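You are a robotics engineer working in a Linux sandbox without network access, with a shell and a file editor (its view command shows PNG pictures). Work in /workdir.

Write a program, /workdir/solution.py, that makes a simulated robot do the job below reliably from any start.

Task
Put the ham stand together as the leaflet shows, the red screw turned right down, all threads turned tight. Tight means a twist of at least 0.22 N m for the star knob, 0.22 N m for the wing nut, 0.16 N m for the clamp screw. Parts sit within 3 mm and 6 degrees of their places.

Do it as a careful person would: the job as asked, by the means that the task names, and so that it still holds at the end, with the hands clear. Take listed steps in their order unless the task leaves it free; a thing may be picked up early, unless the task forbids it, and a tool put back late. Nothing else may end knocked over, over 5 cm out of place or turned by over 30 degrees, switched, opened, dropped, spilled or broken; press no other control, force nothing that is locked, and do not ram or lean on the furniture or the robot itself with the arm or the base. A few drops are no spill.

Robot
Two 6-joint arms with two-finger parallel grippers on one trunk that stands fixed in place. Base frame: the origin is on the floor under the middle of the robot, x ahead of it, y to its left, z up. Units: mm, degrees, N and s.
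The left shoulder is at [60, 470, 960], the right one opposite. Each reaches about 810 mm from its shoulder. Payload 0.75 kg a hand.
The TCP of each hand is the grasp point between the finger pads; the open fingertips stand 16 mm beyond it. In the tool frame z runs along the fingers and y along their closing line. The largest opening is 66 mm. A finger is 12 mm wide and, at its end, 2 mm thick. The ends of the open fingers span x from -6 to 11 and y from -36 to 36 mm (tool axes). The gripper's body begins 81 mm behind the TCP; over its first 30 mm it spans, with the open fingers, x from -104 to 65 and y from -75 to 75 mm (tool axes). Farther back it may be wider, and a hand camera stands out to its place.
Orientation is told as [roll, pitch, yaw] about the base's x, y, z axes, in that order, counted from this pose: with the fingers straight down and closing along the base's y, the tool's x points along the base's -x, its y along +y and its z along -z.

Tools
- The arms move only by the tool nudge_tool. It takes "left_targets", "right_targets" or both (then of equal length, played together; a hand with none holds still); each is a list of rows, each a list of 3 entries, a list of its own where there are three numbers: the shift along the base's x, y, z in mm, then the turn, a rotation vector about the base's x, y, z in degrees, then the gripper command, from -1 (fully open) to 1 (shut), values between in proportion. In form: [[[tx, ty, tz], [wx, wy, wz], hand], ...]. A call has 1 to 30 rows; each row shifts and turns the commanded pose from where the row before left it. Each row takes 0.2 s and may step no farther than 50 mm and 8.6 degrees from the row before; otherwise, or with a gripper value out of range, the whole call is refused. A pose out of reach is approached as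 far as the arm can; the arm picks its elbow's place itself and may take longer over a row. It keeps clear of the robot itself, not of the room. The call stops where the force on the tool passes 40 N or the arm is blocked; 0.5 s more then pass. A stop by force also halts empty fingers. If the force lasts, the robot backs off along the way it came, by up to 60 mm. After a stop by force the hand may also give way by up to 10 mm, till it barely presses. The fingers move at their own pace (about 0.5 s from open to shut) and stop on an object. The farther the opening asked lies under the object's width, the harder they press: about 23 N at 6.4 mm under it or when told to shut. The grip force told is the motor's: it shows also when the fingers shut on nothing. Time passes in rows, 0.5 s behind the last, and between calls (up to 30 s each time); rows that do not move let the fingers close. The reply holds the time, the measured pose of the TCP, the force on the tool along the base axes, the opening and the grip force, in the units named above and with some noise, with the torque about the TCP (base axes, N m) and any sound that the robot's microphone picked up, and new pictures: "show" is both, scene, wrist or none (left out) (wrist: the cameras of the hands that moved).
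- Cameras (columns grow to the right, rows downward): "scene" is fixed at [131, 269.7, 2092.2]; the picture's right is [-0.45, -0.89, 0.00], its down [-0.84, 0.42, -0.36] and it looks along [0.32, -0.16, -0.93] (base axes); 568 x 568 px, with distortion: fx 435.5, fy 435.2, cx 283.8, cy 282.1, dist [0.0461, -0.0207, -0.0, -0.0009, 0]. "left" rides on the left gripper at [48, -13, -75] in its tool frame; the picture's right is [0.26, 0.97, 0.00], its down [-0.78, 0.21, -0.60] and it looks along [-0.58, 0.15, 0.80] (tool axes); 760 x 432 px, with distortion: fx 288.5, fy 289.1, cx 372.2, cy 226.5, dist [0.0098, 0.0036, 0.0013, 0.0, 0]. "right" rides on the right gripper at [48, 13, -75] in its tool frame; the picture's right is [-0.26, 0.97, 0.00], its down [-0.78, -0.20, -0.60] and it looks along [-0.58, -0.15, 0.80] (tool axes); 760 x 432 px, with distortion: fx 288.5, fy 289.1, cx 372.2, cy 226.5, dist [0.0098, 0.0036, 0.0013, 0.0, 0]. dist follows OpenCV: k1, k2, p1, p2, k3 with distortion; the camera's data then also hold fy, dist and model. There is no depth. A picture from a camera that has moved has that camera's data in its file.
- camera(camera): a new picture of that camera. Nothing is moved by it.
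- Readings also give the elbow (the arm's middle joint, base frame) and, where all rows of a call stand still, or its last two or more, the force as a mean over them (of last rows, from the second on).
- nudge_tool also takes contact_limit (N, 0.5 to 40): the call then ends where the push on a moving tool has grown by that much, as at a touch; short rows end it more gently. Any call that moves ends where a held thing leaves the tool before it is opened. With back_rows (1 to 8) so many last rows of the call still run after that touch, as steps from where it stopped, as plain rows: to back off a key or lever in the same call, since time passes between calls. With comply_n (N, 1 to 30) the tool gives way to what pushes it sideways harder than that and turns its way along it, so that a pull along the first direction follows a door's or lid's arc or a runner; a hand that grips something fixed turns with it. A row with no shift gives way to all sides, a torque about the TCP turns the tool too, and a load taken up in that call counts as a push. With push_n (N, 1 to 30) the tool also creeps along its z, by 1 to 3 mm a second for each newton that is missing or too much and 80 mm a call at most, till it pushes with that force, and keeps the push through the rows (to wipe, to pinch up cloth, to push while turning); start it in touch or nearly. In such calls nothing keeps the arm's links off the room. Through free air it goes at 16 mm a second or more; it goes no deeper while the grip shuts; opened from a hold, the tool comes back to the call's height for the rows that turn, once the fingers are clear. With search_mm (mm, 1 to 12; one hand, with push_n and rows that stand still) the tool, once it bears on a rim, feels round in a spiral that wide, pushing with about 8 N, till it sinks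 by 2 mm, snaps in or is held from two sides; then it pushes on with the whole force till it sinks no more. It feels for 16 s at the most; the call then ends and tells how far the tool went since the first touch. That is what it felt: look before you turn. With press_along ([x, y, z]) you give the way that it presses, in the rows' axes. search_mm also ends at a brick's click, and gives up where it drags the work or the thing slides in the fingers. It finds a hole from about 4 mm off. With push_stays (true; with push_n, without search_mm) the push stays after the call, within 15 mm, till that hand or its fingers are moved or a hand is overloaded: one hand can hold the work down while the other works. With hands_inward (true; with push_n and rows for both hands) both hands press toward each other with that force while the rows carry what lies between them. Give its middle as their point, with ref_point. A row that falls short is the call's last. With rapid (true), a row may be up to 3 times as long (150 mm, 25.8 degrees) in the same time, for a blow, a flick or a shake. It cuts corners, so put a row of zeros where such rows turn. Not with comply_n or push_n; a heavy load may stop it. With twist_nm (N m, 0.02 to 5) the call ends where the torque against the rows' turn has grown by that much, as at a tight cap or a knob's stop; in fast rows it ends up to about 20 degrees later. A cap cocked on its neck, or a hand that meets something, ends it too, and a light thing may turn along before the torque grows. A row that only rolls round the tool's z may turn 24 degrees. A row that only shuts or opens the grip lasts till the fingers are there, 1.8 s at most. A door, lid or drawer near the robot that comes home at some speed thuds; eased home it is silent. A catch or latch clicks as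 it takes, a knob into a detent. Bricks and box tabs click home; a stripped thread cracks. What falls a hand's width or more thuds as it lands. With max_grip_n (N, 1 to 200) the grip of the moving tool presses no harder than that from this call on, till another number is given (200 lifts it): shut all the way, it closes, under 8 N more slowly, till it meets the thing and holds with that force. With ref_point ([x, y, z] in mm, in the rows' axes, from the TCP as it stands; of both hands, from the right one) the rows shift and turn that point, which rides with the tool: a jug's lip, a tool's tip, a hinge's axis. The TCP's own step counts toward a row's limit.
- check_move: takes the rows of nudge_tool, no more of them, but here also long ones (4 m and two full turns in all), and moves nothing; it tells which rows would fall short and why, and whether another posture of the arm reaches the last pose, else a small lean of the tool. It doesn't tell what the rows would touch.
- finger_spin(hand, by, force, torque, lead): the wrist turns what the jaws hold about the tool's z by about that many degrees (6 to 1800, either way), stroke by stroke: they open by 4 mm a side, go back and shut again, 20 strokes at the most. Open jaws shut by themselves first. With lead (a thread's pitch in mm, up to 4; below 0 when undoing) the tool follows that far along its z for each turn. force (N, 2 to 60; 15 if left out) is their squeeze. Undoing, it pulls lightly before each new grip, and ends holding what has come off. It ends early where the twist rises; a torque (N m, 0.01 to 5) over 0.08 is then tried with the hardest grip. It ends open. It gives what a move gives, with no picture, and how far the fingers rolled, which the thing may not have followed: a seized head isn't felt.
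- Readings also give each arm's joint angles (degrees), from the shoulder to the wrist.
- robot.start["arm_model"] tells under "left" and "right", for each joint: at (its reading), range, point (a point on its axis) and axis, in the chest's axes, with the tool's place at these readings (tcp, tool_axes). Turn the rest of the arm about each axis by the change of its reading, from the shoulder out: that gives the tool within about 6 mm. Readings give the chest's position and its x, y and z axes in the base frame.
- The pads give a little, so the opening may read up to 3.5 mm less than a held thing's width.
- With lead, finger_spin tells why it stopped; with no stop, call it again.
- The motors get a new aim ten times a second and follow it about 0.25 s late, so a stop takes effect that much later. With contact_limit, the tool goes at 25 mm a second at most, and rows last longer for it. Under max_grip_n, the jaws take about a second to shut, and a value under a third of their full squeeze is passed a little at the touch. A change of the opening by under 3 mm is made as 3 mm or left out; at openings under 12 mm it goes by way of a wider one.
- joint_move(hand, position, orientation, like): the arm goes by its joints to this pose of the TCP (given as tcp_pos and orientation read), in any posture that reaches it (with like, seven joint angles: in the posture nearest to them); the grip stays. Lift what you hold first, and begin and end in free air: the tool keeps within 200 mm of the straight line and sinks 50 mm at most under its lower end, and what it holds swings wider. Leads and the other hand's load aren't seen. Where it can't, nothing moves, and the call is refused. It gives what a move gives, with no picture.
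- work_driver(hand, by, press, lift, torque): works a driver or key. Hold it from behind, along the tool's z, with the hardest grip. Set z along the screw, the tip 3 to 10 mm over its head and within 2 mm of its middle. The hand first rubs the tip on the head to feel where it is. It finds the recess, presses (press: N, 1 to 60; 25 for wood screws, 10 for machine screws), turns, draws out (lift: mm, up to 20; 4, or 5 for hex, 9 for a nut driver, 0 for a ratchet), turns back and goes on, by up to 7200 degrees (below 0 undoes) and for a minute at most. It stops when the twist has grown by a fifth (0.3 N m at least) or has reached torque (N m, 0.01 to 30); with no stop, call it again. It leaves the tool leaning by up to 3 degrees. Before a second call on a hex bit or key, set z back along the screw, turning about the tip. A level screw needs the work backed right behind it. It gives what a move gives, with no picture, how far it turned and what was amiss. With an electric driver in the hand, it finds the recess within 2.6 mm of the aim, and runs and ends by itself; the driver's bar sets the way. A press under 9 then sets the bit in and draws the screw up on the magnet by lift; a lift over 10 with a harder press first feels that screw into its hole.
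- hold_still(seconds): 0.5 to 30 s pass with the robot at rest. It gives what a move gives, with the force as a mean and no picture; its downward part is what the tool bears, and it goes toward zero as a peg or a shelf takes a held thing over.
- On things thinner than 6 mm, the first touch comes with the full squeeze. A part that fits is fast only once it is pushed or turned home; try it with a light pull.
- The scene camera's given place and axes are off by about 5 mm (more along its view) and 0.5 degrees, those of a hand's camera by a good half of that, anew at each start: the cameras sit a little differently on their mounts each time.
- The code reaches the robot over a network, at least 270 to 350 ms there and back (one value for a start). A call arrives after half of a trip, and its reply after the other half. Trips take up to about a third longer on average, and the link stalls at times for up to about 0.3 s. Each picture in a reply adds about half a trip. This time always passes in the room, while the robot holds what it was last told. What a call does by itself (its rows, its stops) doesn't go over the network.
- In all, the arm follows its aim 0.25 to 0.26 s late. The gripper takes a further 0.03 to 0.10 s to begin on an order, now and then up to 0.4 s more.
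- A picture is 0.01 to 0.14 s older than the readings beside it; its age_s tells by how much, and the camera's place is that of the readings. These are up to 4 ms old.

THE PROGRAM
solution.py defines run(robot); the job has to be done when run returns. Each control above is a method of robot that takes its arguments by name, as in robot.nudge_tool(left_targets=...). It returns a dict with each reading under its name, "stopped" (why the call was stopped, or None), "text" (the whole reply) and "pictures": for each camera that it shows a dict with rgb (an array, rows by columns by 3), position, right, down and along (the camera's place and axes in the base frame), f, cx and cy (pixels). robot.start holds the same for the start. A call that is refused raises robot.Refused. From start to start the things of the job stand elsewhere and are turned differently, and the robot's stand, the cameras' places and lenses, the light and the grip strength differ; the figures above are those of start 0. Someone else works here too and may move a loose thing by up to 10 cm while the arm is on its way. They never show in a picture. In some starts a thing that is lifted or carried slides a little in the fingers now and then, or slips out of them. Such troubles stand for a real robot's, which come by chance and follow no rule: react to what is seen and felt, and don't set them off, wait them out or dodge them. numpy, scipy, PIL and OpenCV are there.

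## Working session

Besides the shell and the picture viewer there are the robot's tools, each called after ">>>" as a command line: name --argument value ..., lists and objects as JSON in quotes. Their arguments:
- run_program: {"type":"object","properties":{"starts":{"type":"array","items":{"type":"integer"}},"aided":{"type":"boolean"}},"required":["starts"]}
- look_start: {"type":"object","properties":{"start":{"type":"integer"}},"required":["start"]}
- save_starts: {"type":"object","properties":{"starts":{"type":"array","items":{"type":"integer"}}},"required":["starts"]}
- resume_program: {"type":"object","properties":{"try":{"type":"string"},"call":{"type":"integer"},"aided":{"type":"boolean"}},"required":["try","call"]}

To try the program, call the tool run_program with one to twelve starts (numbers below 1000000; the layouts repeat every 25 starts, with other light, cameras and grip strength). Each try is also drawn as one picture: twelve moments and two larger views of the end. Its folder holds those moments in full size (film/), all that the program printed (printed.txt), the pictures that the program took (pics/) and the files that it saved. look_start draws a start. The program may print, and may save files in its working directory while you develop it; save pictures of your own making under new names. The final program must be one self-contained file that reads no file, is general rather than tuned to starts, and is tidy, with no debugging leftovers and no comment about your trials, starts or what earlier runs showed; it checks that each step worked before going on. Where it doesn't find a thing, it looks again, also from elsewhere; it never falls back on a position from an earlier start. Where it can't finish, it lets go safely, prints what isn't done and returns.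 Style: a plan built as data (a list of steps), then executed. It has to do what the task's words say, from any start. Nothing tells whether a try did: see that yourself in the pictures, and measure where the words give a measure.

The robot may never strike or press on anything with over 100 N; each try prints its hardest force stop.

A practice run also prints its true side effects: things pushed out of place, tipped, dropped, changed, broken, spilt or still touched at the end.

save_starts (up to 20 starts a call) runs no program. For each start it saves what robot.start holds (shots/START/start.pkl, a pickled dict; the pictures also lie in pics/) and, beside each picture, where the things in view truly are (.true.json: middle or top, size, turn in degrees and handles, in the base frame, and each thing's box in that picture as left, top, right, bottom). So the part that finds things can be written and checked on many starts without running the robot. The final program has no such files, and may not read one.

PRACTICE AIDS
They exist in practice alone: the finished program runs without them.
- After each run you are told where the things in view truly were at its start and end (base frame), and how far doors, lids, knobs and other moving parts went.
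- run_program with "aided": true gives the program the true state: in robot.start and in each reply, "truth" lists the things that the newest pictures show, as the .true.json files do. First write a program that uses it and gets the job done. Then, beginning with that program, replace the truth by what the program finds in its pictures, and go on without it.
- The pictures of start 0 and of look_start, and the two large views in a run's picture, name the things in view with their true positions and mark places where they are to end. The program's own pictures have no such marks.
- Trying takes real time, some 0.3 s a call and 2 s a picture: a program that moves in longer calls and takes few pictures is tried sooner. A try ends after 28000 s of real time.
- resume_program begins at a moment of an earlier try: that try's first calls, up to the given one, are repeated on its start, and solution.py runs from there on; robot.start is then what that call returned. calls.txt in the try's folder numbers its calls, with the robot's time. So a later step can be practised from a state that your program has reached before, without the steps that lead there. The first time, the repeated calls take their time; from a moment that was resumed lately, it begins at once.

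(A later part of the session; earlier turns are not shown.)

```bash
cd /workdir; cat src/30*.py src/38*.py; sed -n 1,110p src/40*.py
```

```text
# ---------------------------------------------------------------------------------------------
# The arms. Joint angles are degrees, poses here are told from the shoulder.
# ---------------------------------------------------------------------------------------------
ELBOW_OUT, UPPER_ARM, FOREARM, HAND = 60.0, 300.0, 300.0, 199.8
SHOULDERS = {'left': np.array([60.0, 470.0, 960.0]), 'right': np.array([60.0, -470.0, 960.0])}
JOINT_LOW = np.array([-170, -95, 24, -165, 12, -168.0])
JOINT_HIGH = np.array([170, 67, 160, 165, 123, 168.0])
FINGERS_DOWN = np.diag([-1.0, 1.0, -1.0])
EASY_REACH = 592.0      # from the shoulder to the wrist
WIDEST = 66.0
COUNTER = 900.0
LEVEL = np.diag([1, 1, 0.12])       # weights under which the height hardly counts


class Trouble(Exception):
    """Something did not come out as it should."""


class Stopped(Trouble):
    """The robot ended a move early."""

    @property
    def is_slip(self):
        return 'left the tool' in str(self)

    @property
    def is_twist(self):
        return 'torque grew' in str(self)


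class NoWay(Trouble):
    """Something stands between the arm and its goal."""


class Lost(Trouble):
    """A part is not where it was thought to be."""


class GiveUp(Exception):
    """Further tries are of no use."""


def hinge(axis, degrees):
    """Rotation matrices about the base's y (axis 1) or z (axis 2) for an array of angles."""
    c, s = np.cos(np.radians(degrees)), np.sin(np.radians(degrees))
    i, j = (axis + 1) % 3, (axis + 2) % 3
    matrix = np.zeros(np.shape(degrees) + (3, 3))
    matrix[..., axis, axis], matrix[..., i, i], matrix[..., j, j] = 1, c, c
    matrix[..., i, j], matrix[..., j, i] = -s, s
    return matrix


def links(joints):
    """The elbow's and the wrist's place and the tool's rotation."""
    q = np.moveaxis(np.asarray(joints, float), -1, 0)
    upper = hinge(2, q[0]) @ hinge(1, q[1])
    fore = upper @ hinge(1, q[2])
    elbow = upper @ np.array([ELBOW_OUT, 0, UPPER_ARM])
    return elbow, elbow + FOREARM * fore[..., 2], fore @ hinge(2, q[3]) @ hinge(1, q[4]) @ hinge(2, q[5])


def forward(joints):
    _, wrist, rotation = links(joints)
    tool = np.zeros(wrist.shape[:-1] + (4, 4))
    tool[..., :3, :3], tool[..., :3, 3], tool[..., 3, 3] = rotation, wrist + HAND * rotation[..., 2], 1
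    return tool


def backward(tool):
    """The joint angles for tool poses, elbow up; out of reach, the elbow's angle is below its range."""
    wrist = tool[..., :3, 3] - HAND * tool[..., :3, 2]
    upper, lead = np.hypot(ELBOW_OUT, UPPER_ARM), np.arctan2(ELBOW_OUT, UPPER_ARM)
    bend = np.arccos(np.clip((np.sum(wrist ** 2, -1) - upper ** 2 - FOREARM ** 2) / (2 * upper * FOREARM), -1, 1))
    waist = np.degrees(np.arctan2(wrist[..., 1], wrist[..., 0]))
    shoulder = np.degrees(np.arctan2(np.hypot(wrist[..., 0], wrist[..., 1]), wrist[..., 2]) - lead
                          - np.arctan2(FOREARM * np.sin(bend), upper + FOREARM * np.cos(bend)))
    elbow = np.degrees(bend + lead)
    w = np.swapaxes(hinge(2, waist) @ hinge(1, shoulder + elbow), -1, -2) @ tool[..., :3, :3]
    hand = np.degrees([np.arctan2(w[..., 1, 2], w[..., 0, 2]), np.arccos(np.clip(w[..., 2, 2], -1, 1)),
                       np.arctan2(w[..., 2, 1], -w[..., 2, 0])])
    return np.stack([waist, shoulder, elbow, *hand], -1)


def leeway(joints):
    """How many degrees the joint that is nearest to the end of its working range has left."""
    return np.minimum(joints - JOINT_LOW, JOINT_HIGH - joints).min(-1)


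def strain(joints):
    """How bad postures are: near the end of a joint's range, and stretched out, where the arm is least steady."""
    spare = np.stack([leeway(joints) / 4, (joints[..., 2] - JOINT_LOW[2]) / 12])
    return np.where(spare[0] > 0, 2.5 * np.exp(-abs(spare)).sum(0), np.inf)


def aim(bearing, tilt, roll=0.0):
    """The tool's rotation with the fingers leaning out of the vertical toward a bearing."""
    return hinge(2, bearing) @ hinge(1, -np.asarray(tilt)) @ FINGERS_DOWN @ hinge(2, -np.asarray(roll))


def droop(joints):
    """How far the soft joints give way to the arm's weight, and the friction that holds each back."""
    elbow, wrist, rotation = links(joints)
    q = np.moveaxis(np.asarray(joints, float), -1, 0)
    hand, fore = wrist + HAND / 2 * rotation[..., 2], (elbow + wrist) / 2
    upper = 0.4 * elbow + 0.7 * fore + 0.9 * hand
    lower = 0.7 * fore + 0.9 * hand - 1.6 * elbow
    outward = hinge(2, q[0])[..., 0]
    shoulder, bend, none = np.sum(upper * outward, -1) / 102, np.sum(lower * outward, -1) / 102, 0 * q[0]
    pitch_axis = (hinge(2, q[0]) @ hinge(1, q[1] + q[2]) @ hinge(2, q[3]))[..., 1]
    load = np.cross(hand - wrist, -EZ) * 0.9 / 102
    sag = [none, 0.16 * shoulder, 0.17 * bend, 0.8 * np.sum(load * unit(wrist - elbow), -1),
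           0.3 * np.sum(load * pitch_axis, -1), none]
    friction = [none + 0.28, 0.15 + 0.06 * abs(shoulder), none + 0.45, none + 0.13, none + 0.11, none + 0.22]
    return np.stack(sag, -1), np.stack(friction, -1)


class Arm:
    """One arm: its readings, its calibration and the rows that move it."""

    def __init__(self, robot, side):
        self.robot, self.side = robot, side
        self.read(robot.start)
        self.base = pose(SHOULDERS[side])       # the shoulder in the world
        self.offsets = np.zeros(6)              # true joint angles less their readings
        self.given_mount = inverse(forward(self.joints)) @ self.camera_pose(robot.start['pictures'][side])
        self.mount = self.given_mount           # the camera in the tool's frame
        self.way = np.zeros(6)                  # the way that each joint has last moved
        self.aimed = self.joints - 0.75 * droop(self.joints)[0]
        self.width = self.opening
        self.hand = 1 if side == 'left' else -1
        self.parked = backward(pose([190, 0, 200], aim(0, 0))) + 60 * self.hand * np.eye(6)[0]

    def read(self, reply):
        side = self.side
        rotation = Rotation.from_euler('xyz', reply[side + '_orientation'], degrees=True).as_matrix()
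        self.joints = backward(pose(reply[side + '_tcp_pos'] - SHOULDERS[side], rotation @ FINGERS_DOWN))
        self.opening = reply[side + '_opening']
        self.force, self.torque = np.array(reply[side + '_ft_force']), np.array(reply[side + '_wrist_torque'])

    def camera_pose(self, picture):
        return shifted(picture_pose(picture), -SHOULDERS[self.side])

    def place(self, joints):
        """Where the tool truly is at these readings."""
        return self.base @ forward(joints + self.offsets)

    def solve(self, tool):
        return backward(inverse(self.base) @ tool) - self.offsets

    @property
    def tool(self):
        return self.place(self.joints)

    def send(self, aims, wait=False, **options):
        """Commands joint angles as rows, after waiting for the fingers if told so."""
        last, grip = forward(self.aimed), float(np.clip(1 - 2 * self.width / WIDEST, -1, 1))
        rows = [[[0, 0, 0], [0, 0, 0], grip]] * wait
        for joints in aims:
            goal = forward(joints)
            shift, spin = goal[:3, 3] - last[:3, 3], turn_vector(goal[:3, :3] @ last[:3, :3].T)
            count = int(max(norm(shift) / 49, norm(spin) / 8.5)) + 1
            rows += [[(shift / count).tolist(), (spin / count).tolist(), grip]] * count
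            last, self.aimed = goal, joints
        for first in range(0, len(rows), 30):
            reply = self.robot.nudge_tool(**{self.side + '_targets': rows[first:first + 30]}, **options)
            self.read(reply)
            if reply['stopped']:
                self.way[:] = 0
                self.anchor()
                raise Stopped(reply['stopped'])

    def anchor(self):
        """In free air: takes the readings as the result of what was last commanded."""
        sag, friction = droop(self.joints)
        self.aimed = self.joints - sag + friction * self.way

    def follow(self, path, free=True, **options):
        """Goes along joint angles, leading each joint by its sag and its friction."""
        path, reached, ways = np.asarray(path), self.joints.copy(), []
        for joints in path:
            moves = abs(joints - reached) > 0.08
            self.way[moves], reached[moves] = np.sign(joints - reached)[moves], joints[moves]
            ways.append(self.way.copy())
        sag, friction = droop(path)
        self.send(path - sag + friction * ways, **options)
        if free:
            self.anchor()

    def travel(self, stops):
        """Goes by the joints through some postures, easing off at the end."""
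        path = [self.joints]
        for stop in stops:
            start = path[-1]
            count = int(max(norm((forward(stop) - forward(start))[:3, 3]) / 40, norm(stop - start) / 11)) + 1
            path += [start + (stop - start) * k / count for k in range(1, count + 1)]
        ending = [path[-2] + (path[-1] - path[-2]) * share for share in (0.6, 0.9, 1.0)]
        self.follow(path[1:-1] + ending)

    def slide(self, goal, pace=12.0, **options):
        """Moves the tool straight to a pose, so many mm a row."""
        start = self.tool
        spin = norm(turn_vector(goal[:3, :3] @ start[:3, :3].T))
        count = int(max(norm(goal[:3, 3] - start[:3, 3]) / pace, spin / 6)) + 1
        shares = np.r_[np.arange(1, count), count - 0.3, count] / count
        self.follow(self.solve(np.array([blend(start, goal, share) for share in shares])), **options)

    def fix(self, joints, points, goals, weights, first=3):
        """Joint angles, changed from the wrist or the elbow on, that bring some points of the tool nearest to their goals."""
        movable = np.eye(6)[first:]
        placed = carry(self.place(joints + np.r_[np.zeros((1, 6)), 0.1 * movable]), points) @ weights
        slope = (placed[1:] - placed[0]).reshape(len(movable), -1) / 0.1
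        step = np.linalg.solve(slope @ slope.T + 0.1 * np.eye(len(movable)), slope @ (goals @ weights - placed[0]).ravel())
        return joints + step @ movable

    def nudged(self, joints, points, offset):
        """Joint angles in which the wrist has taken some points of the tool aside."""
        return self.fix(joints, points, apply(self.place(joints), points) + offset, LEVEL)

    def trim(self, goal, points, weights, tolerance):
        """Makes up for what friction has left undone, with the finest joints that can; tells what is left."""
        goals, resisted = apply(goal, points), np.zeros(3)

        def miss(joints):
            return norm((apply(self.place(joints), points) - goals) @ weights, axis=1).max()

        for coarse in (True, True, True, True, False, False, False):
            wrist, elbow = (self.fix(self.joints, points, goals, weights, first) for first in (3, 2))
            fine = [joints for joints in (wrist, elbow) if miss(joints) < tolerance and abs(joints - self.joints).max() < 3]
            if miss(self.joints) > tolerance and (coarse or miss(self.joints) > miss(wrist) + tolerance / 2):
                self.follow([(*fine, self.solve(goal))[0] if coarse else wrist])
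                resisted += np.mean(goals - apply(self.tool, points), axis=0) * (coarse and not fine)
            if norm(resisted) > 13:
                break
        return miss(self.joints)

    def relax(self):
        """Takes the push off what the hand touches."""
        self.way[:] = 0
        self.follow([self.joints], free=False)

    def grip(self, width):
        self.width = width
        self.send([], wait=True)

    def look(self, held_width=0.0):
        """A view from the hand; a held thing spreads the fingers a little more than they read."""
        picture = self.robot.camera(camera=self.side)['pictures'][self.side]
        joints = backward(self.camera_pose(picture) @ inverse(self.given_mount))
        return View(picture, self, joints, np.clip(held_width - 0.5, self.opening, self.opening + 4))


# ---------------------------------------------------------------------------------------------
# A small U-net tells for each 2 x 2 pixels what they show, and whether it is the mouth of a hole.
# ---------------------------------------------------------------------------------------------
LABELS = ['nothing', *PARTS, 'board', 'post', 'leaflet', 'hole']


@cache
def network():
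    """Its layers as (kernel, bias). Each stored filter serves four times, a quarter turn further each time."""
    stream, arrays, layers = io.BytesIO(lzma.decompress(base64.b85decode(''.join(WEIGHTS.split())))), [], []
    while header := stream.read(20):
        *sizes, scale = np.frombuffer(header, np.float32)
        arrays.append(scale * np.frombuffer(stream.read(int(np.prod(sizes))), np.int8).reshape(np.array(sizes, int)))
    for kernel, bias in zip(arrays[::2], arrays[1::2]):
        if bias.size == len(LABELS):
            layers.append((np.tile(kernel, (4, 1)), bias[0]))
        else:
            turned = [np.rot90(np.roll(kernel, k * kernel.shape[2] // 4 * bool(layers), 2), k) for k in range(4)]
            layers.append((np.concatenate(turned, 3), np.tile(bias[0], 4)))
    return layers


def segment(rgb, masked):
    """For each label a picture of half the size: its chance, from 0 to 255."""
    layers = iter(network())

    def convolve(x, stride=1):
        kernel, bias = next(layers)
        margin, (height, width, _) = (len(kernel) - stride) // 2, x.shape
        wide, total = np.pad(x, ((margin, margin), (margin, margin), (0, 0))), 0
        for i, j in np.ndindex(kernel.shape[:2]):
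            total += wide[i:i + height:stride, j:j + width:stride] @ kernel[i, j]
        return total + bias

    def block(x):
        return x + convolve(np.maximum(convolve(x / np.sqrt(np.mean(x * x, 2, keepdims=True) + 0.1)), 0))

    def doubled(x):
        return cv2.resize(x, None, fx=2, fy=2)

    rows, columns = masked.shape
    colours = np.log((rgb + 12.0) / 100) @ [(0.55, 4, -2.5), (0.55, -4, -2.5), (0.55, 0, 5)]
    x = np.tile(np.float32([0, 0, 0, 1]), (rows + -rows % 32, columns + -columns % 32, 1))
    x[:rows, :columns] = np.dstack([colours * (masked == 0)[..., None], masked])
    x, skips, scores = np.maximum(convolve(x, 2), 0), [], 0
    for _ in range(4):
        skips.append(x)
        x = block(convolve(np.max([x[::2, ::2], x[::2, 1::2], x[1::2, ::2], x[1::2, 1::2]], axis=0)))
    x = block(x)
    for depth in (3, 2, 1, 0):
        x = block(skips[depth] + doubled(convolve(x)))
        if depth < 3:
            scores = convolve(x) + (doubled(scores) if depth < 2 else 0)
    scores = np.moveaxis(scores[:rows // 2, :columns // 2], 2, 0)
    chances = np.concatenate([softmax(scores[:-1], axis=0), expit(scores[-1:])])
    return dict(zip(LABELS, np.ascontiguousarray(chances * 255 + 0.5).astype(np.uint8)))


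# ---------------------------------------------------------------------------------------------
# Pictures, and the calibration of an arm from the pictures of its own camera.
# ---------------------------------------------------------------------------------------------
def picture_pose(picture):
    left, _, right = np.linalg.svd(np.c_[picture['right'], picture['down'], picture['along']])
    return pose(picture['position'], left @ right)


class View:
    """A picture from a hand's camera, with the arm's joint angles and the opening of its fingers."""

    def __init__(self, picture, arm, joints, opening):
        self.rgb, self.arm, self.joints, self.opening = picture['rgb'], arm, joints, opening
        self.size = np.array(self.rgb.shape[1::-1])
        self.focus = np.array([picture['f'], picture.get('fy', picture['f'])])
        self.centre = np.array([picture['cx'], picture['cy']])
        self.dist = np.array(picture.get('dist', np.zeros(5)), float)
        self.pose = arm.place(joints) @ arm.mount

    def local(self, points):
        return (points - self.pose[:3, 3]) @ self.pose[:3, :3]

    def pixels(self, local):
        flat = np.clip(local[..., :2] / np.maximum(local[..., 2:], 1.0), -30, 30)
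        k1, k2, p1, p2, k3 = self.dist
        near = np.clip(flat, -1.6, 1.6)
        r = np.minimum(np.sum(flat ** 2, -1, keepdims=True), 2.6)
        bent = flat * (1 + r * (k1 + r * (k2 + r * k3))) + 2 * near * (near @ (p2, p1))[..., None] + r * (p2, p1)
        return bent * self.focus + self.centre

    def project(self, points):
        return self.pixels(self.local(points))

    def flat(self, pixels):
        """Where pixels lie on the plane at depth one."""
        matrix = np.array([[self.focus[0], 0, self.centre[0]], [0, self.focus[1], self.centre[1]], [0, 0, 1]])
        return cv2.undistortPoints(np.array(pixels, float).reshape(-1, 1, 2), matrix, self.dist).reshape(-1, 2)

    def rays(self, pixels):
        flat = self.flat(pixels)
        return unit(np.c_[flat, np.ones(len(flat))] @ self.pose[:3, :3].T)

    @cached_property
    def covered(self):
        return self.blind(1.0)

    @cached_property
    def clear(self):
        """The pixels that lie well away from the fingers and the picture's edge."""
        return cv2.erode(1 - self.covered, np.ones((5, 5), np.uint8), borderValue=0)

    @cached_property
    def labels(self):
        return segment(self.rgb, self.covered)

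    def is_clear(self, pixels):
        column, row = np.moveaxis(np.clip(pixels + 0.5, 0, self.size - 1).astype(int), -1, 0)
        return self.clear[row, column] > 0

    def shows(self, points):
        local = self.local(points)
        return (local[..., 2] > 20) & self.is_clear(self.pixels(local))

    def chance(self, label, pixels):
        """How likely it is that a grid of pixels shows this."""
        return cv2.remap(self.labels[label], np.float32((pixels - 0.5) / 2), None, cv2.INTER_LINEAR) / 255

    def border(self, label, pixels, normals, is_rim, reach):
        """How many pixels along its normal the label's border lies from each pixel, and how much that counts."""
        steps = np.outer(reach, np.linspace(-1.5, 1.5, 31))
        lines = pixels[:, None] + normals[:, None] * steps[..., None]
        inside = np.where(is_rim[:, None], self.chance('hole', lines), self.chance(label, lines)) - 0.5
        before, after = inside[:, :-1], inside[:, 1:]
        places = steps[:, :-1] + 0.1 * reach[:, None] * before / np.maximum(before - after, 1e-6)
        places[(before <= 0) | (after > 0) | ~self.is_clear(lines[:, 1:])] = np.inf
        offset = places[np.arange(len(places)), abs(places).argmin(1)]
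        found = offset < np.inf
        return np.where(found, offset, 2 * reach * np.sign(inside[:, 15])), np.where(found, 1.0, 0.2)

    @cached_property
    def soft(self):
        return cv2.GaussianBlur(np.uint8(np.sqrt(self.rgb * 255.0)), (0, 0), 0.7)

    def edge(self, label, pixels, normals, is_rim, reach):
        """The same for the clearest edge in the picture itself, whatever its label."""
        steps = np.outer(reach, np.linspace(-2, 2, 33))

        def colours(across, along):
            lines = (pixels + along * normals[:, ::-1] * (1, -1))[:, None] + normals[:, None] * (steps + across)[..., None]
            return np.float32(cv2.remap(self.soft, np.float32(lines), None, cv2.INTER_LINEAR))

        contrast = norm(np.mean([colours(0.8, along) - colours(-0.8, along) for along in (-3, -1.5, 0, 1.5, 3)], axis=0), axis=-1)
        peaks = (contrast >= np.roll(contrast, 1, 1)) & (contrast >= np.roll(contrast, -1, 1)) & (abs(steps) < 1.8 * reach[:, None])
        clarity = peaks * contrast ** 2 / (contrast ** 2 + 3 * np.median(contrast, axis=1, keepdims=True) ** 2 + 36)
        best = np.arange(len(steps)), (clarity * np.exp(-0.5 * (steps / reach[:, None]) ** 2)).argmax(1)
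        return steps[best], clarity[best]

    def blind(self, margin):
        """The pixels that the hand's own fingers may cover."""
        mask = np.zeros(self.size[::-1], np.uint8)
        for piece in fingers(self.opening):
            local = apply(inverse(self.arm.mount), piece)
            grown = local[:, None] + margin * box((-1, 1), (-1, 1), (0,))
            cv2.fillConvexPoly(mask, cv2.convexHull(self.pixels(grown.reshape(-1, 3)).round().astype(np.int32)), 1)
        return mask


def feature_tracks(views):
```

```bash
cd /workdir; sed -n 110,220p src/40*.py; cat dev_run.py dev_log.py; cat dev.py; cat lay.py | head -40; cat v2.py; cat lab3.py
```

```text
def feature_tracks(views):
    """Spots that three or more views share: for each sighting its view, its spot and its flat position."""
    sift, found, groups = cv2.SIFT_create(2000, contrastThreshold=0.02), [], {}
    for view in views:
        keys, marks = sift.detectAndCompute(cv2.cvtColor(view.rgb, cv2.COLOR_RGB2GRAY), 1 - view.blind(4.0))
        found.append((view.flat([np.subtract(key.pt, 0.25) for key in keys]), np.sqrt(marks / marks.sum(1)[:, None])))

    def root(item):
        while groups.setdefault(item, item) != item:
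            item = groups[item]
        return item

    for i, j in itertools.combinations(range(len(views)), 2):
        likeness = found[i][1] @ found[j][1].T
        own, other, back = np.arange(len(likeness)), likeness.argmax(1), likeness.argmax(0)
        best = likeness[own, other]
        likeness[own, other] = 0
        sure = (1 - best < 0.64 * (1 - likeness.max(1))) & (back[other] == own)
        if sure.sum() < 20:
            continue
        own, other = own[sure], other[sure]
        _, fits = cv2.findEssentialMat(found[i][0][own], found[j][0][other], np.eye(3), cv2.RANSAC, 0.999, 0.0035)
        if fits is not None and fits.sum() >= 18:
            for a, b in zip(own[fits[:, 0] > 0], other[fits[:, 0] > 0]):
                groups[root((i, a))] = root((j, b))
    tracks = {}
    for item in list(groups):
        tracks.setdefault(root(item), []).append(item)
    tracks = [track for track in tracks.values() if 3 <= len(track) == len({view for view, _ in track})]
    sightings = [(view, spot, found[view][0][key]) for spot, track in enumerate(tracks) for view, key in track]
    return [np.array(column) for column in zip(*sightings)]


def summed(index, values, count):
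    total = np.zeros((count,) + values.shape[1:])
    np.add.at(total, index, values)
    return total


def calibrate(arm, views):
    """Fits the joint offsets and the camera's mount so that the views agree; returns the spots that they share."""
    seen_in, spot, flat = feature_tracks(views)
    count, spots, joints = len(views), spot.max() + 1, np.array([view.joints for view in views])
    spread = np.r_[0.01, [1.5] * 4, 4, [3] * 3, [0.35] * 3, np.tile([0.2] * 3 + [0.04] * 3, count)]
    state = np.zeros(len(spread))

    def cameras(values):
        mount = arm.given_mount @ pose(values[6:9], turn(values[9:12]))
        poses, slack = arm.base @ forward(joints + values[:6]) @ mount, values[12:].reshape(-1, 6)
        poses[:, :3, 3] += slack[:, :3]
        poses[:, :3, :3] = Rotation.from_rotvec(slack[:, 3:], degrees=True).as_matrix() @ poses[:, :3, :3]
        return poses, mount

    for scale in (30, 20, 12, 8, 5, 3, 2, 1.5, 1, 1, 0.7, 0.7, 0.7, 0.7):
        poses = cameras(state)[0]
        origin, axes = poses[seen_in, :3, 3], poses[seen_in, :3, :3]
        if scale > 1:
            ray = unit(np.einsum('nij,nj->ni', axes, np.c_[flat, np.ones(len(flat))]))
            across = np.eye(3) - ray[:, :, None] * ray[:, None]
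            firmness = summed(spot, across, spots) + 1e-9 * np.eye(3)
            points = np.linalg.solve(firmness, summed(spot, across @ origin[..., None], spots))[..., 0]
        offset = points[spot] - origin
        local = np.einsum('nji,nj->ni', axes, offset)
        depth = np.maximum(local[:, 2:], 1)
        sound = (np.linalg.eigvalsh(firmness)[:, 0] > 0.003) & (summed(spot, depth[:, 0] < 30, spots) == 0)
        error = (local[:, :2] / depth - flat) * views[0].focus[0]
        weight = (sound[spot] / (1 + np.sum(error ** 2, 1) / scale ** 2) ** 1.5 / (0.5 * scale) ** 2)[:, None, None]
        by_point = np.concatenate([np.tile(np.eye(2), (len(flat), 1, 1)), (-local[:, :2] / depth)[..., None]], 2)
        by_point = views[0].focus[0] / depth[..., None] * by_point @ np.swapaxes(axes, 1, 2)
        by_camera = np.concatenate([-by_point, np.radians(by_point @ cross_matrix(offset))], 2)
        point_t, camera_t = weight * np.swapaxes(by_point, 1, 2), weight * np.swapaxes(by_camera, 1, 2)
        point_inverse = np.linalg.inv(summed(spot, point_t @ by_point, spots) + 1e-5 * np.eye(3))
        point_pull = summed(spot, point_t @ error[..., None], spots)
        mixed = np.zeros((spots, count, 6, 3))
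        mixed[spot, seen_in] = camera_t @ by_point
        mixed = mixed.reshape(spots, -1, 3)
        reduced = mixed @ point_inverse
        normal = block_diag(*summed(seen_in, camera_t @ by_camera, count)) - np.tensordot(reduced, mixed, ((0, 2), (0, 2)))
        pull = summed(seen_in, camera_t @ error[..., None], count).ravel() - (reduced @ point_pull).sum(0)[:, 0]
        moved = [cameras(state + 0.01 * step)[0] for step in np.eye(12, len(state))]
        chain = np.column_stack([np.c_[(m - poses)[:, :3, 3], turn_vector(m @ np.linalg.inv(poses))].ravel() * 100
                                 for m in moved] + [np.eye(6 * count)])
        step = -np.linalg.solve(chain.T @ normal @ chain + np.diag(spread ** -2), chain.T @ pull + state / spread ** 2)
        state += step
        points -= (point_inverse @ (point_pull + (chain @ step @ mixed)[..., None]))[..., 0]
    poses, arm.mount = cameras(state)
    arm.offsets = state[:6]
    for view, camera in zip(views, poses):
        view.pose = camera
    return points[sound & (summed(spot, norm(error, axis=1) < 1.2, spots) >= 3)]


def level(arm, views, points):
    """Turns and shifts the arm's base so that the counter, on which most of the spots lie, is the plane z = 0."""
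    points = points[(abs(points[:, 2]) < 40) & (abs(points[:, 0] - 50) < 200)]
    terms, rng = np.c_[points[:, :2], np.ones(len(points))], np.random.default_rng(0)
    guesses = [np.linalg.lstsq(terms[some], points[some, 2], rcond=None)[0]
               for some in rng.integers(len(points), size=(400, 3))]
    plane = max(guesses, key=lambda guess: np.sum(abs(terms @ guess - points[:, 2]) < 0.8))
    for scale in (1, 0.7, 0.5, 0.5):
        weight = 1 / (1 + ((terms @ plane - points[:, 2]) / scale) ** 2)
        plane = np.linalg.lstsq(terms * weight[:, None], points[:, 2] * weight, rcond=None)[0]
    rebase(arm, views, pose(rotation=turn(swing(np.r_[-plane[:2], 1], EZ))) @ pose(-plane[2] * EZ))


def rebase(arm, views, motion):
    arm.base = motion @ arm.base
    for view in views:
        view.pose = motion @ view.pose

import glob,traceback,sys,copy,resource
cv2.setNumThreads(1)
START=int(os.getcwd().split('start')[-1].split('_')[0]); SPY=JOB=None; SHOTS=[]; TRUTH={}; CUR=[None]; LEFT=[[]]
WB=np.r_[np.array(json.load(open('/workdir/boards.json'))[str(START%25)])+[2,-5],900]
LOG=open('log.txt','w')
def log(*a):
    for f in [LOG]+[sys.stdout]*(a[0] in('FAILED','   !')): print('[%d %.0f]'%(SPY.n,SPY.clock),*[('%.2f'%x if isinstance(x,float) else x) for x in a],flush=True,file=f)
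def pv(T): return '(%.1f %.1f %.1f|%.0f %.0f %.0f)'%(*T[:3,3],*turn_vector(T))
def terr(p):
    C=[t for t in SPY.truth if KIND.get(t['name'])==p.kind]
    if not C: return ''
    t=min(C,key=lambda t:norm(t['centre']-WB-p.centre)); return 'truth%+.1f%+.1f%+.1f tilt %d/%.0f'%(*(t['centre']-WB-p.centre),t['tilt'],angle(p.pose[:3,2],EZ))
class Spy:
    def __init__(s,robot): s._r=robot; s.start=robot.start; s.Refused=robot.Refused; s.log=[]; s.n=0; s.clock=robot.start.get('clock',0); s.truth=[]; s.limit=1e9
    def __getattr__(s,name):
        def f(**k):
            if s.clock>s.limit and name=='camera': s.limit=1e9; raise GiveUp('DEV time cap')
            r=getattr(s._r,name)(**k); s.n+=1; s.clock=r.get('clock',s.clock)
            if name=='camera': s.truth=r.get('truth',[])
            odd={a:r[a] for a in r if 'reach' in a or 'sound' in a or 'hear' in a}
            if r.get('stopped') and 'twist_nm' not in k or odd: log('   !',r.get('stopped'),odd,sys._getframe(3).f_code.co_name,sys._getframe(4).f_code.co_name)
            s.log.append((s.n,name,k,{a:b for a,b in r.items() if a not in('pictures','truth')})); return r
        return f
def spy(cls,name):
    def deco(g):
        f=getattr(cls,name); setattr(cls,name,lambda s,*a,**k:g(f,s,*a,**k))
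    return deco
@spy(Arm,'look')
def _(f,a,*w):
    v=LASTVIEW[0]=f(a,*w); fr=sys._getframe(2); tag='<'.join(x.name for x in traceback.extract_stack()[::-1] if x.name not in('_','<lambda>'))[:70]; v.no=len(SHOTS)
    cv2.imwrite('v%03d.jpg'%v.no,v.rgb[...,::-1],[cv2.IMWRITE_JPEG_QUALITY,96]); h=JOB.held
    SHOTS.append(dict(no=v.no,n=SPY.n,tag=tag,step=CUR[0],side=a.side,joints=v.joints,opening=v.opening,pose=v.pose,mount=a.mount,pic=dict(f=v.focus[0],fy=v.focus[1],cx=v.centre[0],cy=v.centre[1],dist=v.dist),truth=SPY.truth,
        parts=[(p.kind,p.pose,p.seated,id(p)) for p in JOB.parts],held=h and (id(h.part),h.hold,dict(h.pinch.__dict__)),board=JOB.board,scenery=JOB.scenery,fits=[]))
    return v
@spy(Bench,'spot')
def _(f,s,kinds,views):
    for v in views: SHOTS[v.no].update(pose=v.pose,mount=v.arm.mount)
    n=len(s.parts); f(s,kinds,views); SPY.truth=[t for v in views for t in SHOTS[v.no]['truth']]
    bad=[(p.kind,p.centre.round(),terr(p)) for p in s.parts[n:] if min([norm(t['centre']-WB-p.centre) for t in SPY.truth if KIND.get(t['name'])==p.kind]+[99])>4 or len(kinds)==1]
    log('spot',len(views),'views; odd',bad if SPY.truth else [(p.kind,p.centre.round()) for p in s.parts[n:] if len(kinds)==1],'missing',[k for k in KIT if s.missing(k)])
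LASTFIT=[None]
_judge=judge
def judge(*a,**k): r=_judge(*a,**k); LASTFIT[0]=r[0]; return r
def lf(): return '%.2f/%.2f'%(LASTFIT[0].share,LASTFIT[0].overlap) if LASTFIT[0] else ''
@spy(Bench,'locate')
def _(f,s,p,views):
    old=p.pose; ok=False
    try: f(s,p,views); ok=True
    finally:
        if views: SHOTS[views[-1].no]['fits'].append((p.kind,p.pose,ok)); log('  locate v%d'%views[-1].no,ok,'moved %.1f'%displacement(p.kind,old,p.pose),lf(),terr(p))
@spy(Job,'confirm')
def _(f,s,step):
    p=step.part; r=f(s,step); log('  confirm v%d'%(len(SHOTS)-1),r,lf(),pv(inverse(s.seat(step))@LASTFIT[0].pose),terr(p)); return r
@spy(Job,'approach')
def _(f,s,p,*a):
    k=f(s,p,*a); log('  pick',k.arm.side,'at',p.centre.round(),'cost %.1f'%k.cost,'pinch',[i for i,x in enumerate(PINCHES[p.kind]) if x is k.grasp.pinch][0],'tilt %.0f'%angle(k.tool[:3,2],-EZ),'hold',pv(k.grasp.hold)); return k
@spy(Held,'check')
def _(f,h,*a):
    old=h.hold; n=len(SHOTS)
    try: return f(h,*a)
    finally:
        n=len(SHOTS)-1; SHOTS[n]['fits'].append((h.part.kind,h.part.pose,'held')); d=inverse(h.hold)@old
        log('  hold v%d'%n,'open %.1f/%.1f'%(h.arm.opening,h.pinch.width),'shift(tool)',(apply(inverse(h.hold),h.part.shape.middle)-apply(inverse(old),h.part.shape.middle)).round(1),turn_vector(d).round(0),lf(),terr(h.part))
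LASTVIEW=[None]
@spy(Job,'fit_seat')
def _(f,s,*a): b=s.arms[0].base; f(s,*a); log('  board',s.board[:3,3].round(1),'REBASED '+pv(s.arms[0].base@inverse(b)) if b is not s.arms[0].base else '','yaw %.2f'%turn_vector(s.board)[2],*([pv(step_for(a[0].host).part.pose)] if step_for(a[0].host) else []))
@spy(Held,'touch_down')
def _(f,s,d): log('  put down',pv(d.pose),'fall',d.fall,'cost %.1f'%d.cost); f(s,d)
@spy(Held,'enter')
def _(f,s,step,seat,*a):
    n=SPY.n; r=f(s,step,seat,*a); log('  enter',r,'calls',SPY.n-n,'tilt %.0f'%angle(s.arm.tool[:3,2],-EZ),'off',pv(inverse(shifted(seat,step.depth*EZ))@s.pose),'F',s.arm.force); return r
@spy(Job,'let_go')
def _(f,s,*a,**k): log('  let go at',pv(s.held.pose),'F',s.held.arm.force); return f(s,*a,**k)
@spy(Thread,'tighten')
def _(f,s): checkpoint([CUR[0]]+LEFT[0]); f(s)
@spy(Thread,'plan')
def _(f,s): f(s); log('  turning',s.arm.side,'tilt',angle(s.holds[::4,:3,2],-EZ).round(),'slant',(90-angle(s.holds[::4,:3,1],EZ)).round(),'elbow',s.arm.solve(s.tools)[::4,2].round(),'span',SWING*(len(s.holds)-1),'h %.1f to %.1f'%(s.height,s.lowest))
def tinfo(s,T):
    return (apply(inverse(s.holds[s.at]),(0,0,GRIPS[s.part.kind][0]))@T[:3,:3].T+T[:3,3]-s.level(s.height)[:3,3]-GRIPS[s.part.kind][0]*EZ).round(1)
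@spy(Thread,'rush')
def _(f,s,path):
    T=s.arm.tool; r=f(s,path); x=SPY.log[-1][3]; a=s.arm
    if not r or s.twist>.17 or abs(tinfo(s,T)).max()>3 or abs(tinfo(s,a.tool)).max()>4 or s.part.kind=='nut': log('  rush',s.at,'to %.0f'%s.turned,r,'open',a.opening,'M %.2f'%s.twist,'F',a.force,tinfo(s,T),tinfo(s,a.tool),(x['stopped'] or '')[0:7],(x['stopped'] or '')[22:40])
    return r
@spy(Thread,'lean_on')
def _(f,s,path):
    n=len(SPY.log); t=s.turned; r=f(s,path); a=s.arm; z=a.tool[:3,2]
    log('  lean',s.at,'%.0f to %.0f'%(t,s.turned),'M',' '.join('%.0f'%(100*l[3][a.side+'_wrist_torque'][2]) for l in SPY.log[n:]),'open',SPY.log[n][3][a.side+'_opening'],a.opening,'F',a.force,tinfo(s,a.tool)); return r
@spy(Job,'follow_board')
def _(f,s,*a):
    b=s.arms[0].base; n=len(SHOTS); f(s,*a)
    if len(SHOTS)>n: log('   !','board checked from afar',pv(s.arms[0].base@inverse(b)))
@spy(Thread,'work')
def _(f,s):
    g=s.close_in
    def c():
        r=g()
        if not r: log('  blocked',s.at,(s.arm.tool-s.tools[s.at])[:3,3].round(1))
        return r
    s.close_in=c
    try: return f(s)
    finally: del s.close_in
@spy(Held,'lower')
def _(f,s,st,d):
    n=len(SPY.log); r=f(s,st,d); log('  lower',r,'fall',d.fall,'z',' '.join('%.0f'%(l[3][s.arm.side+'_tcp_pos'][2]-900) for l in SPY.log[n:] if l[1]=='nudge_tool')); return r
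@spy(Thread,'watch')
def _(f,s,v):
    h,y=s.height,s.yaw
    try: f(s,v)
    finally: p=s.part; SHOTS[-1]['fits'].append((p.kind,p.pose,'thread')); log('  thread v%d'%SHOTS[-1]['no'],'z %.1f->%.1f'%(h,s.height),'yaw %.0f->%.0f'%(wrap(y),wrap(s.yaw)),lf(),terr(p))
_print=print
def print(*a,**k):
    if 'file' in k: return _print(*a,**k)
    log('   !',*a)
def save():
    pickle.dump(dict(shots=SHOTS,log=SPY.log,WB=WB),open('rec.pkl','wb'))
def checkpoint(left):
    JOB.arms[0].send([],wait=True); st=dict(JOB.__dict__); st['arms']=[{k:v for k,v in a.__dict__.items() if k!='robot'} for a in JOB.arms]; st['busy']=JOB.busy and JOB.busy.side; st['parts']=[dict(p.__dict__) for p in JOB.parts]; st['steps']=[JOB.parts.index(q.part) if q.part in JOB.parts else None for q in PLAN]; st.pop('held',0); st['looked_after']=[]; st.pop('robot',0)
    pickle.dump((st,left,SPY.n),open('ck_%.1f.pkl'%SPY.clock,'wb')); save(); log('CHECKPOINT next',left[:1],'cpu %.0f mem %d'%(time.process_time(),resource.getrusage(0).ru_maxrss/1000))
def run(robot):
    global SPY,JOB
    SPY=Spy(robot); JOB=job=Job(SPY) if not SPY.clock else Job.__new__(Job); left=list(STEPS(START))
    try:
        if SPY.clock>0:
            ck=min(glob.glob('/workdir/runs/*_start%d*/ck_*.pkl'%START),key=lambda f:(round(abs(float(f.split('ck_')[1][:-4])-SPY.clock),1),-os.path.getmtime(f))); st,old,SPY.n=pickle.load(open(ck,'rb')); log('resume',ck)
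            job.arms=[Arm.__new__(Arm) for _ in 'lr']
            for a,d in zip(job.arms,st.pop('arms')): a.__dict__.update(d); a.robot=SPY
            job.__dict__.update(st); job.busy=next((a for a in job.arms if a.side==st['busy']),None); job.parts=[Part(**d) for d in st['parts']]; [setattr(q,'part',job.parts[i]) for q,i in zip(PLAN,st['steps']) if i is not None]; left=[k for k in left if old and k>=old[0]]
< truncated lines 239-286 >
...ef loadcal(run):
    D,arms,V=loadrun(run); out,P=pickle.load(open(f'/workdir/runs/{run}/cal.pkl','rb'))
    for h,a in arms.items(): a.base,a.offsets,a.mount,a.X=out[h]
    for v,p in zip(V,P): v.pose=p
    return D,arms,V
def rect(v,o,u,w,W,H,k=4,gain=1.2,grid=10):
    a,b=np.meshgrid((np.arange(int(W*k))+.5)/k-W/2,H/2-(np.arange(int(H*k))+.5)/k)
    uv=v.project(np.array(o)+a[...,None]*np.array(u)+b[...,None]*np.array(w)).astype('f')
    im=cv2.remap(v.rgb,uv[...,0],uv[...,1],cv2.INTER_CUBIC); im=(255*np.clip(im/255*gain,0,1)**.8).astype(np.uint8); ov=im.copy()
    for t in range(-900,901,grid) if grid else []:
        X_=int((t+W/2)*k); Y_=int((H/2-t)*k); col=(255,0,0) if t==0 else (0,255,255)
        cv2.line(ov,(X_,0),(X_,im.shape[0]),col,1); cv2.line(ov,(0,Y_),(im.shape[1],Y_),col,1)
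    return cv2.addWeighted(im,.75,ov,.25,0)
def grad_border(view,kind,uv,n,is_rim,rg):
    rg=round(float(np.median(rg))*4)/4
    if not hasattr(view,'soft'): view.soft=cv2.GaussianBlur(np.sqrt(view.rgb.astype('f')/255),(0,0),.7)
    d=np.arange(-rg-1,rg+1.01,.25); Q=uv[:,None]+n[:,None]*d[:,None]; tt=np.c_[-n[:,1],n[:,0]][:,None]
    prof=np.mean([cv2.remap(view.soft,(Q+tt*k)[...,0].astype('f'),(Q+tt*k)[...,1].astype('f'),cv2.INTER_CUBIC) for k in (-1.5,0,1.5)],0)
    g=np.linalg.norm(prof[:,4:]-prof[:,:-4],axis=2); d=d[2:-2]; j=(g*np.exp(-.5*(d/rg)**2)).argmax(1); r=np.arange(len(j))
    for _ in range(4): j=np.clip(j,1,len(d)-2); j=j+np.stack([g[r,j-1],g[r,j],g[r,j+1]]).argmax(0)-1
    return d[j],np.minimum(g[r,j]/.05,1)*(j>0)*(j<len(d)-1)
def draw(v,items,centre=None,sz=(100,100),k=3,gain=1.3):
    c=v.project(np.array(centre,float)) if centre is not None else np.array(sz)/2
    M=np.array([[k,0,(sz[0]/2-c[0])*k],[0,k,(sz[1]/2-c[1])*k]])
    im=cv2.warpAffine(np.clip(v.rgb*gain,0,255).astype(np.uint8),M,(int(sz[0]*k),int(sz[1]*k)),flags=cv2.INTER_CUBIC)
    for sh,T in items:
        o=outline(sh,T,v)
        for u,h in zip(o[1]*k+M[:,2],o[4]): cv2.circle(im,(int(u[0]*8),int(u[1]*8)),7,(255,0,255) if h else (0,255,0),-1,cv2.LINE_AA,3)
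    return im
RUNS=sorted(f.split('/')[-2] for f in glob.glob('/workdir/runs/01[0-2]*/data.pkl'))
def loadal(run):
    D,arms,V=loadrun(run); out,P=pickle.load(open(f'/workdir/runs/{run}/cal2.pkl','rb')); D['W']=D['W']+[0,-3,0]
    for h,a in arms.items(): a.base,a.offsets,a.mount,a.X=out[h]
    for v,p in zip(V,P): v.pose=p
    return D,arms,V
def truth_poses(t,W):
    sh=PARTS[KIND[t['name']]]; c=np.array(t['centre'])-W; sz=np.array(t['size']); H=t['foot_top_z'][1]-t['foot_top_z'][0]
    if t['tilt']==0: Rs=[turn([0,0,t['yaw']])]
    else:
        a=np.radians(np.arange(0,360,1.)); tl=np.radians(t['tilt']); up=np.c_[np.sin(tl)*np.cos(a),np.sin(tl)*np.sin(a),np.cos(tl)+0*a]
        Rs=[]; ok=abs(abs(up)@sz-H); good=np.nonzero(ok<max(1.2,ok.min()+.3))[0]; keep=[]
        for i in sorted(good,key=lambda i:ok[i]):
            if all(angle(up[i],up[j])>5 for j in keep): keep.append(i)
        for u in up[keep]: Rs.append(Rotation.from_euler('xyz',[np.arctan2(u[1],u[2]),-np.arcsin(u[0]),np.radians(t['yaw'])]).as_matrix())
    return [pose(c-R@sh.middle,R) for R in Rs]
def rec(run): return pickle.load(open(glob.glob(f'/workdir/runs/{run}/rec.pkl')[0],'rb'))
class Mount:
    def __init__(s,d): s.mount=d['mount']; s.side=d['side']; s.opening=d['opening']
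    def place(s,j): return np.eye(4)
def shot(run,R,n):
    d=R['shots'][n]; v=View(dict(d['pic'],rgb=cv2.imread(f'/workdir/runs/{run}/v%03d.jpg'%n)[...,::-1].copy()),Mount(d),d['joints'],d['opening']); v.pose=d['pose']; v.shot=d; v.tool=v.pose@inverse(d['mount']); return v
from dev import *
if not os.path.exists('lay.pkl'):
    out={}
    for run in RUNS:
        D,arms,V=loadal(run); P=pickle.load(open(f'runs/{run}/parts1.pkl','rb')); TL=pickle.load(open(f'runs/{run}/leaf2.pkl','rb')); TL=pose(TL[:3,3]*(1,1,0),turn([0,0,turn_vector(TL)[2]]))
        if run.endswith('38'): P.remove([p for p in P if p['kind']=='yoke'][0])
        out[int(run[-2:])%25]=dict(W=D['W'],arms=[{k:v for k,v in a.__dict__.items() if k not in('robot','X')} for a in arms.values()],parts=[(p['kind'],p['pose'],p['truth']['tilt']) for p in P],TL=TL)
    pickle.dump(out,open('lay.pkl','wb'))
LAY=pickle.load(open('lay.pkl','rb'))
def bench_at(l,upto):
    """a Job with the steps before upto done"""
    L=LAY[l]; b=Job.__new__(Job); b.arms=[]
    for d in L['arms']: a=Arm.__new__(Arm); a.__dict__.update(d); b.arms.append(a)
    b.parts=[Part(k,T) for k,T,t in L['parts']]; b.board=np.eye(4); b.scenery=[apply(L['TL'],LEAFLET_STAND)]; b.shunned=[]; b.busy=None
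    for st in PLAN[:upto]:
        p=next((p for p in b.parts if p.kind==st.kind and not p.seated),None)
        if p is None: p=Part(st.kind,st.seat); b.parts.append(p)
        p.pose,p.seated=st.home,True; st.part=p
    return b
from label import *
ims=[]; mode=os.environ.get('M','f')
for spec in sys.argv[1:]:
    r,ns=spec.split(':'); run=r if 'start' in r else '%03d_start%s'%(int(r.split('.')[0]),r.split('.')[1]); R=rec(run)
    for n in eval('[%s]'%ns):
        v=shot(run,R,n); d=v.shot; items=[(PARTS[f[0]],f[1]) for f in d['fits']][-1:]; kind=PLAN[d['step']].kind if d['step'] is not None else None
        c=apply(items[0][1],items[0][0].middle) if items else apply(v.tool,[0,0,10]); z=float(os.environ.get('Z',1.5)); sz=(380/z,300/z)
        for it in ([items] if mode=='f' else [[],items] if mode=='b' else [[]]): im=draw(v,it,c,sz,z,1.15); cv2.putText(im,'%s %d %s'%(r,n,d['tag'][:18]),(3,14),0,.5,(255,255,0)); ims.append(im)
        if mode=='n':
            L=cv2.resize(np.argmax([v.labels[l] for l in LABELS[:-1]],0).astype(np.uint8),(760,432),interpolation=0); L[v.covered>0]=128; v.rgb=show(v.rgb,L); ims.append(draw(v,items,c,sz,z,1))
sheet(ims,4)
# usage: lab3.py RUN...  labels the views of dev runs (rec.pkl) into data/ ; poses kept in runs/RUN/lab.pkl
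from label import *
import dev,collections
cv2.setNumThreads(1)
View.border=grad_border
def load(run,R,n):
    v=shot(run,R,n); h=v.shot['held']
    if h and v.opening>h[2]['width']-5: v.opening=max(v.opening,h[2]['width']-.5)
    return v
def pivot(v,T): return inverse(v.pose)@T
def rows_fit(rows,centre,spread,reach,gone=np.zeros(6)):
    slope=np.c_[rows[:,3:6],np.radians(np.cross(rows[:,:3]-centre,rows[:,3:6]))]; off,trust,length,blur=rows[:,6:].T; prior=np.diag(np.array(spread,float)**-2); step=np.zeros(6)
    for tol in (1,.5,.3):
        w=trust*length/10/blur**2/(1+((off-slope@step)/np.maximum(tol*reach,1.2*blur))**2); step=np.linalg.solve(slope.T@(slope*w[:,None])+prior,slope.T@(w*off)-prior@gone)
    return step
def support(kind,T,views,bl):
    r=misfits({kind:PARTS[kind]},T,views,.8,bl)
    return float((r[:,7]/(1+(r[:,6]/(1.5*r[:,9]))**4))@(r[:,8]/r[:,9])/((r[:,8]/r[:,9]).sum()+1e-9))
def label_run(run):
    run,_,cut=run.partition(':'); R=rec(run); S=R['shots'][:int(cut or 9999)]; WB=R['WB']; N=len(S); first=next(s['no'] for s in S if not s['tag'].startswith('find_board'))
    SH={'023_start22':[(83,None),(87,(6,4,0))],'023_start10':[(73,None),(90,(-3,-27,0))],'023_start18':[(148,None)],'023_start20':[]}.get(run,[]); D={}
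    for s in S:
        D[s['no']]=d=([(0,(0,0,0))]+[x for x in SH if x[0]<=s['no']])[-1][1]; s['truth']=[dict(t,centre=np.array(t['centre'])-d) for t in s['truth']] if d else []
    known=next(s for s in S if s['parts'] and s['step'] is not None); ep=collections.defaultdict(list); seg=collections.Counter(); was={}; keys=[]
    V=cache(lambda n:load(run,R,n)); V=__import__('functools').lru_cache(40)(lambda n:load(run,R,n))
    for s in S[first:]:
        if not D[s['no']]: continue
        parts=s['parts'] if s['step'] is not None else known['parts']; hid=s['held'] and s['held'][0]; tool=s['pose']@inverse(s['mount']); bel=[]
        for k,T,seated,i in parts:
            if i==hid: T=tool@inverse(s['held'][1])
            for f in s['fits']:
                if f[0]==k and f[2] and norm(f[1][:3,3]-T[:3,3])<40 and (f[2]!='held' or i==hid): T=f[1]
            turning=seated and s['step'] is not None and k==PLAN[int(s['step'])].kind and any(f[2]=='thread' for f in s['fits']) and norm(T[:2,3]-PLAN[int(s['step'])].seat[:2,3])<15
            state=(i==hid,turning and s['no'])
            if was.get(i,state)!=state and not (was[i][1] and not turning): seg[i]+=1
            was[i]=state; bel.append((k,T,i,i==hid))
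        tr=[t for t in s['truth'] if t['name'] in KIND]; used=set()
        for t in tr:
            k=KIND[t['name']]; c=np.array(t['centre'])-WB; C=[b for b in bel if b[0]==k and b[2] not in used]
            b=min(C,key=lambda b:norm(apply(b[1],PARTS[k].middle)-c),default=None)
            if b and norm(apply(b[1],PARTS[k].middle)-c)>30: b=None
            if b: used.add(b[2])
            if b and b[3]: key=('h',k,b[2],seg[b[2]])
            else:
                sig=np.r_[c,t['yaw']*(PARTS[k].symmetry>0 or t['tilt']%180>0),t['tilt']]; key=next((q for q in keys if q[1]==k and abs(wrap(np.array(q[2])-sig)).max()<1.1),None)
                if not key: key=('t',k,tuple(sig)); keys.append(key)
            ep[key].append((s['no'],t,b and b[1]))
        for k,T,i,h in bel:
            if i not in used and sum(KIND[t['name']]==k for t in tr)<KIT[k]: ep[('h' if h else 'b',k,i,seg[i])].append((s['no'],None,T))
    for key,E in list(ep.items()):      # split holds that slid
        if key[0]=='h' and all(t for n,t,T in E):
            c=[apply(inverse(S[n]['pose']),t['centre']-WB) for n,t,T in E]; cut=[0]
            for j in range(1,len(E)):
                if norm(c[j]-np.mean(c[cut[-1]:j],0))>2.6: cut.append(j)
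            if len(cut)>1:
                del ep[key]
                for a,b in zip(cut,cut[1:]+[len(E)]): ep[key+(a,)]=E[a:b]
    stand=[(BOARD,np.eye(4)),(POSTS,np.eye(4)),(FURNITURE,np.eye(4))]; items=collections.defaultdict(list); rough=collections.defaultdict(list)
    for key,E in ep.items():
        for n,t,T in E:
            if T is not None: rough[n].append((key,PARTS[key[1]],T))
    for key,E in ep.items():
        k=key[1]; sh=PARTS[k]; n,t,B=E[-1]; model={k:sh}; loose=t is None
        if key[0]=='h':
            views=[copy_view(V(n)) for n,t,T in E][:8]; cands=[]
            for v in views: v.pose=np.eye(4)
            for n,t,T in E[:8]:
                if t: X=min((nearest_twin(k,X,T) for X in truth_poses(t,WB)),key=lambda X:norm(turn_vector(inverse(X)@T)),default=T); cands.append(inverse(S[n]['pose'])@X)
                else: cands.append(inverse(S[n]['pose'])@T)
            cands=[nearest_twin(k,X,cands[0]) for X in cands]; M=cands[0]
            for j,X in enumerate(cands[1:]): M=blend(M,X,1/(j+2))
            cands=[M,inverse(S[E[0][0]]['pose'])@E[0][2]]; bl=[]; spread=(.5,.5,.7,.7,.7,.7)
        else:
            c=apply(B,sh.middle) if loose else t['centre']-WB; ns=sorted((n for n,_,_ in E),key=lambda n:norm(S[n]['pose'][:3,3]-c)); views=[]
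            for m in ns:
                loc=apply(inverse(S[m]['pose']),c)
                if loc[2]>20 and abs(loc[0])<1.3*loc[2] and -.8*loc[2]<loc[1]<.7*loc[2] and V(m).shows(apply(B if B is not None else pose(c-sh.middle),sh.corners)).mean()>.3: views.append(V(m))
                if len(views)>=7: break
            cands=[B] if loose else truth_poses(t,WB)+([shifted(B,c-apply(B,sh.middle))] if B is not None and t['tilt']%180 and abs(angle(B[:3,2],EZ)-t['tilt'])<4 else [])
            if loose and sh.symmetry and B[2,2]>.95: cands=[B@spun(EZ,a) for a in range(0,360//sh.symmetry,15)]
            bl=stand+[(s2,T) for q,s2,T in rough[ns[0]] if q!=key and q[0]!='h' and norm(T[:3,3]-c)<120]; spread=(.6,.6,.6,.8,.8,.8)
        if loose: spread=(1.5,1.5,1.5,3,3,5)
        fits=[refine(model,X,views,spread,(2.5,1.5,1,.8) if loose else (1.5,1,.8),bl) for X in cands]
        sc=[support(k,f.pose,views,bl)+.04*(j==0 and key[0]=='h') for j,f in enumerate(fits)]; j=int(np.argmax(sc)); T=fits[j].pose
        if os.environ.get('VERB') and (sc[j]<.45 or loose) and views: print(run,key[0],k,E[0][0],E[-1][0],'loose'*loose,'%.2f'%sc[j],flush=True)
        for n,t,_ in E: items[n].append(dict(kind=k,pose=S[n]['pose']@T if key[0]=='h' else T,held=key[0]=='h',loose=loose,score=sc[j]))
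    L0=known['scenery'][0]; TL=fit_rigid(LEAFLET_STAND,L0); out={}
    TL=refine({'leaflet':LEAFLET},TL,[V(n) for n in range(first,first+24,2)],(3,3,.3,.05,.05,1),(5,3,2,1.5)).pose
    board=np.eye(4); TL0=TL
    for n in range(first,N):
        if 'sweep' in S[n]['tag'] and (n%8 if S[n]['step'] is not None else n%2): continue
        if not D[n]: continue
        TL=shifted(TL0,-np.array(D[n],float)); v=copy_view(V(n)); it=items[n]; eye=v.pose[:3,3]; allb=[(PARTS[i['kind']],i['pose']) for i in it]
        near=[i for i in it if norm(i['pose'][:3,3]-eye)<330 and v.shows(apply(i['pose'],PARTS[i['kind']].corners)).any()]
        def others(i): return stand+[(PARTS[o['kind']],o['pose']) for o in near if o is not i]
        if S[n]['step'] is not None:
            P0=v.pose; tot=np.zeros(6)
            for reach in (1.8,1):
                rows=np.vstack([misfits({i['kind']:PARTS[i['kind']]},i['pose'],[v],reach,others(i)) for i in near if not i['held']]+[misfits(STAND,board,[v],reach,[(PARTS[o['kind']],o['pose']) for o in near])])
                rows[:,8]*=np.minimum(1,(120/norm(rows[:,:3]-eye,axis=1))**2); st=rows_fit(rows,eye,(.5,.5,.5,.15,.15,.15),reach,tot); tot+=st; v.pose=inverse(shifted(about(eye,st[3:]),st[:3]))@v.pose
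            for i in it:
                if i['held']: i['pose']=v.pose@inverse(P0)@i['pose']
        un=[(Shape([LEAFLET_STAND]),TL)]
        for i in near:
            sh=PARTS[i['kind']]
            if not i['held'] and norm(i['pose'][:3,3]-eye)<220: i['pose']=refine({i['kind']:sh},i['pose'],[v],(.25,.25,.25,.3,.3,.3),(1,),others(i)).pose
            if i['loose'] and (i['score']<.33 or support(i['kind'],i['pose'],[v],others(i))<.22) or i['kind']=='nut' and (i['held'] and (i['score']<(.45 if i['loose'] else .25) or v.opening<5) or i['loose'] and not i['held']): i['bad']=True; un.append((Shape([box(*zip(sh.middle-sh.radius-3,sh.middle+sh.radius+3))] if sh.radius<30 else [box(*zip(sh.low-8,sh.high+8))]),i['pose']))
        lost=any(sum(i['kind']==k for i in it)<KIT[k] for k in KIT)
        L=render(v,[(i['kind'],PARTS[i['kind']],i['pose']) for i in it]+[('leaflet',LEAFLET,TL)],un,((-150,-660),(280,-50)) if lost else None); out[n]=dict(pose=v.pose,items=it,opening=v.opening)
        busy=S[n]['step'] is not None and PLAN[int(S[n]['step'])].kind
        if not (busy=='nut' and int(run[:3])==14 and n%3): save(f'{run}_{n:03d}',v,L)
    pickle.dump(out,open(f'runs/{run}/lab.pkl','wb'))
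def copy_view(v):
    import copy; v.covered; v.clear; return copy.copy(v)
def fit_rigid(A,B):
    a,b=A.mean(0),B.mean(0); U,_,W=np.linalg.svd((B-b).T@(A-a)); Rm=U@np.diag([1,1,np.linalg.det(U@W)])@W; return pose(b-Rm@a,Rm)
if __name__=='__main__':
    for run in sys.argv[1:]: t0=time.time(); label_run(run.split('/')[-1]); print(run,int(time.time()-t0),flush=True)
```

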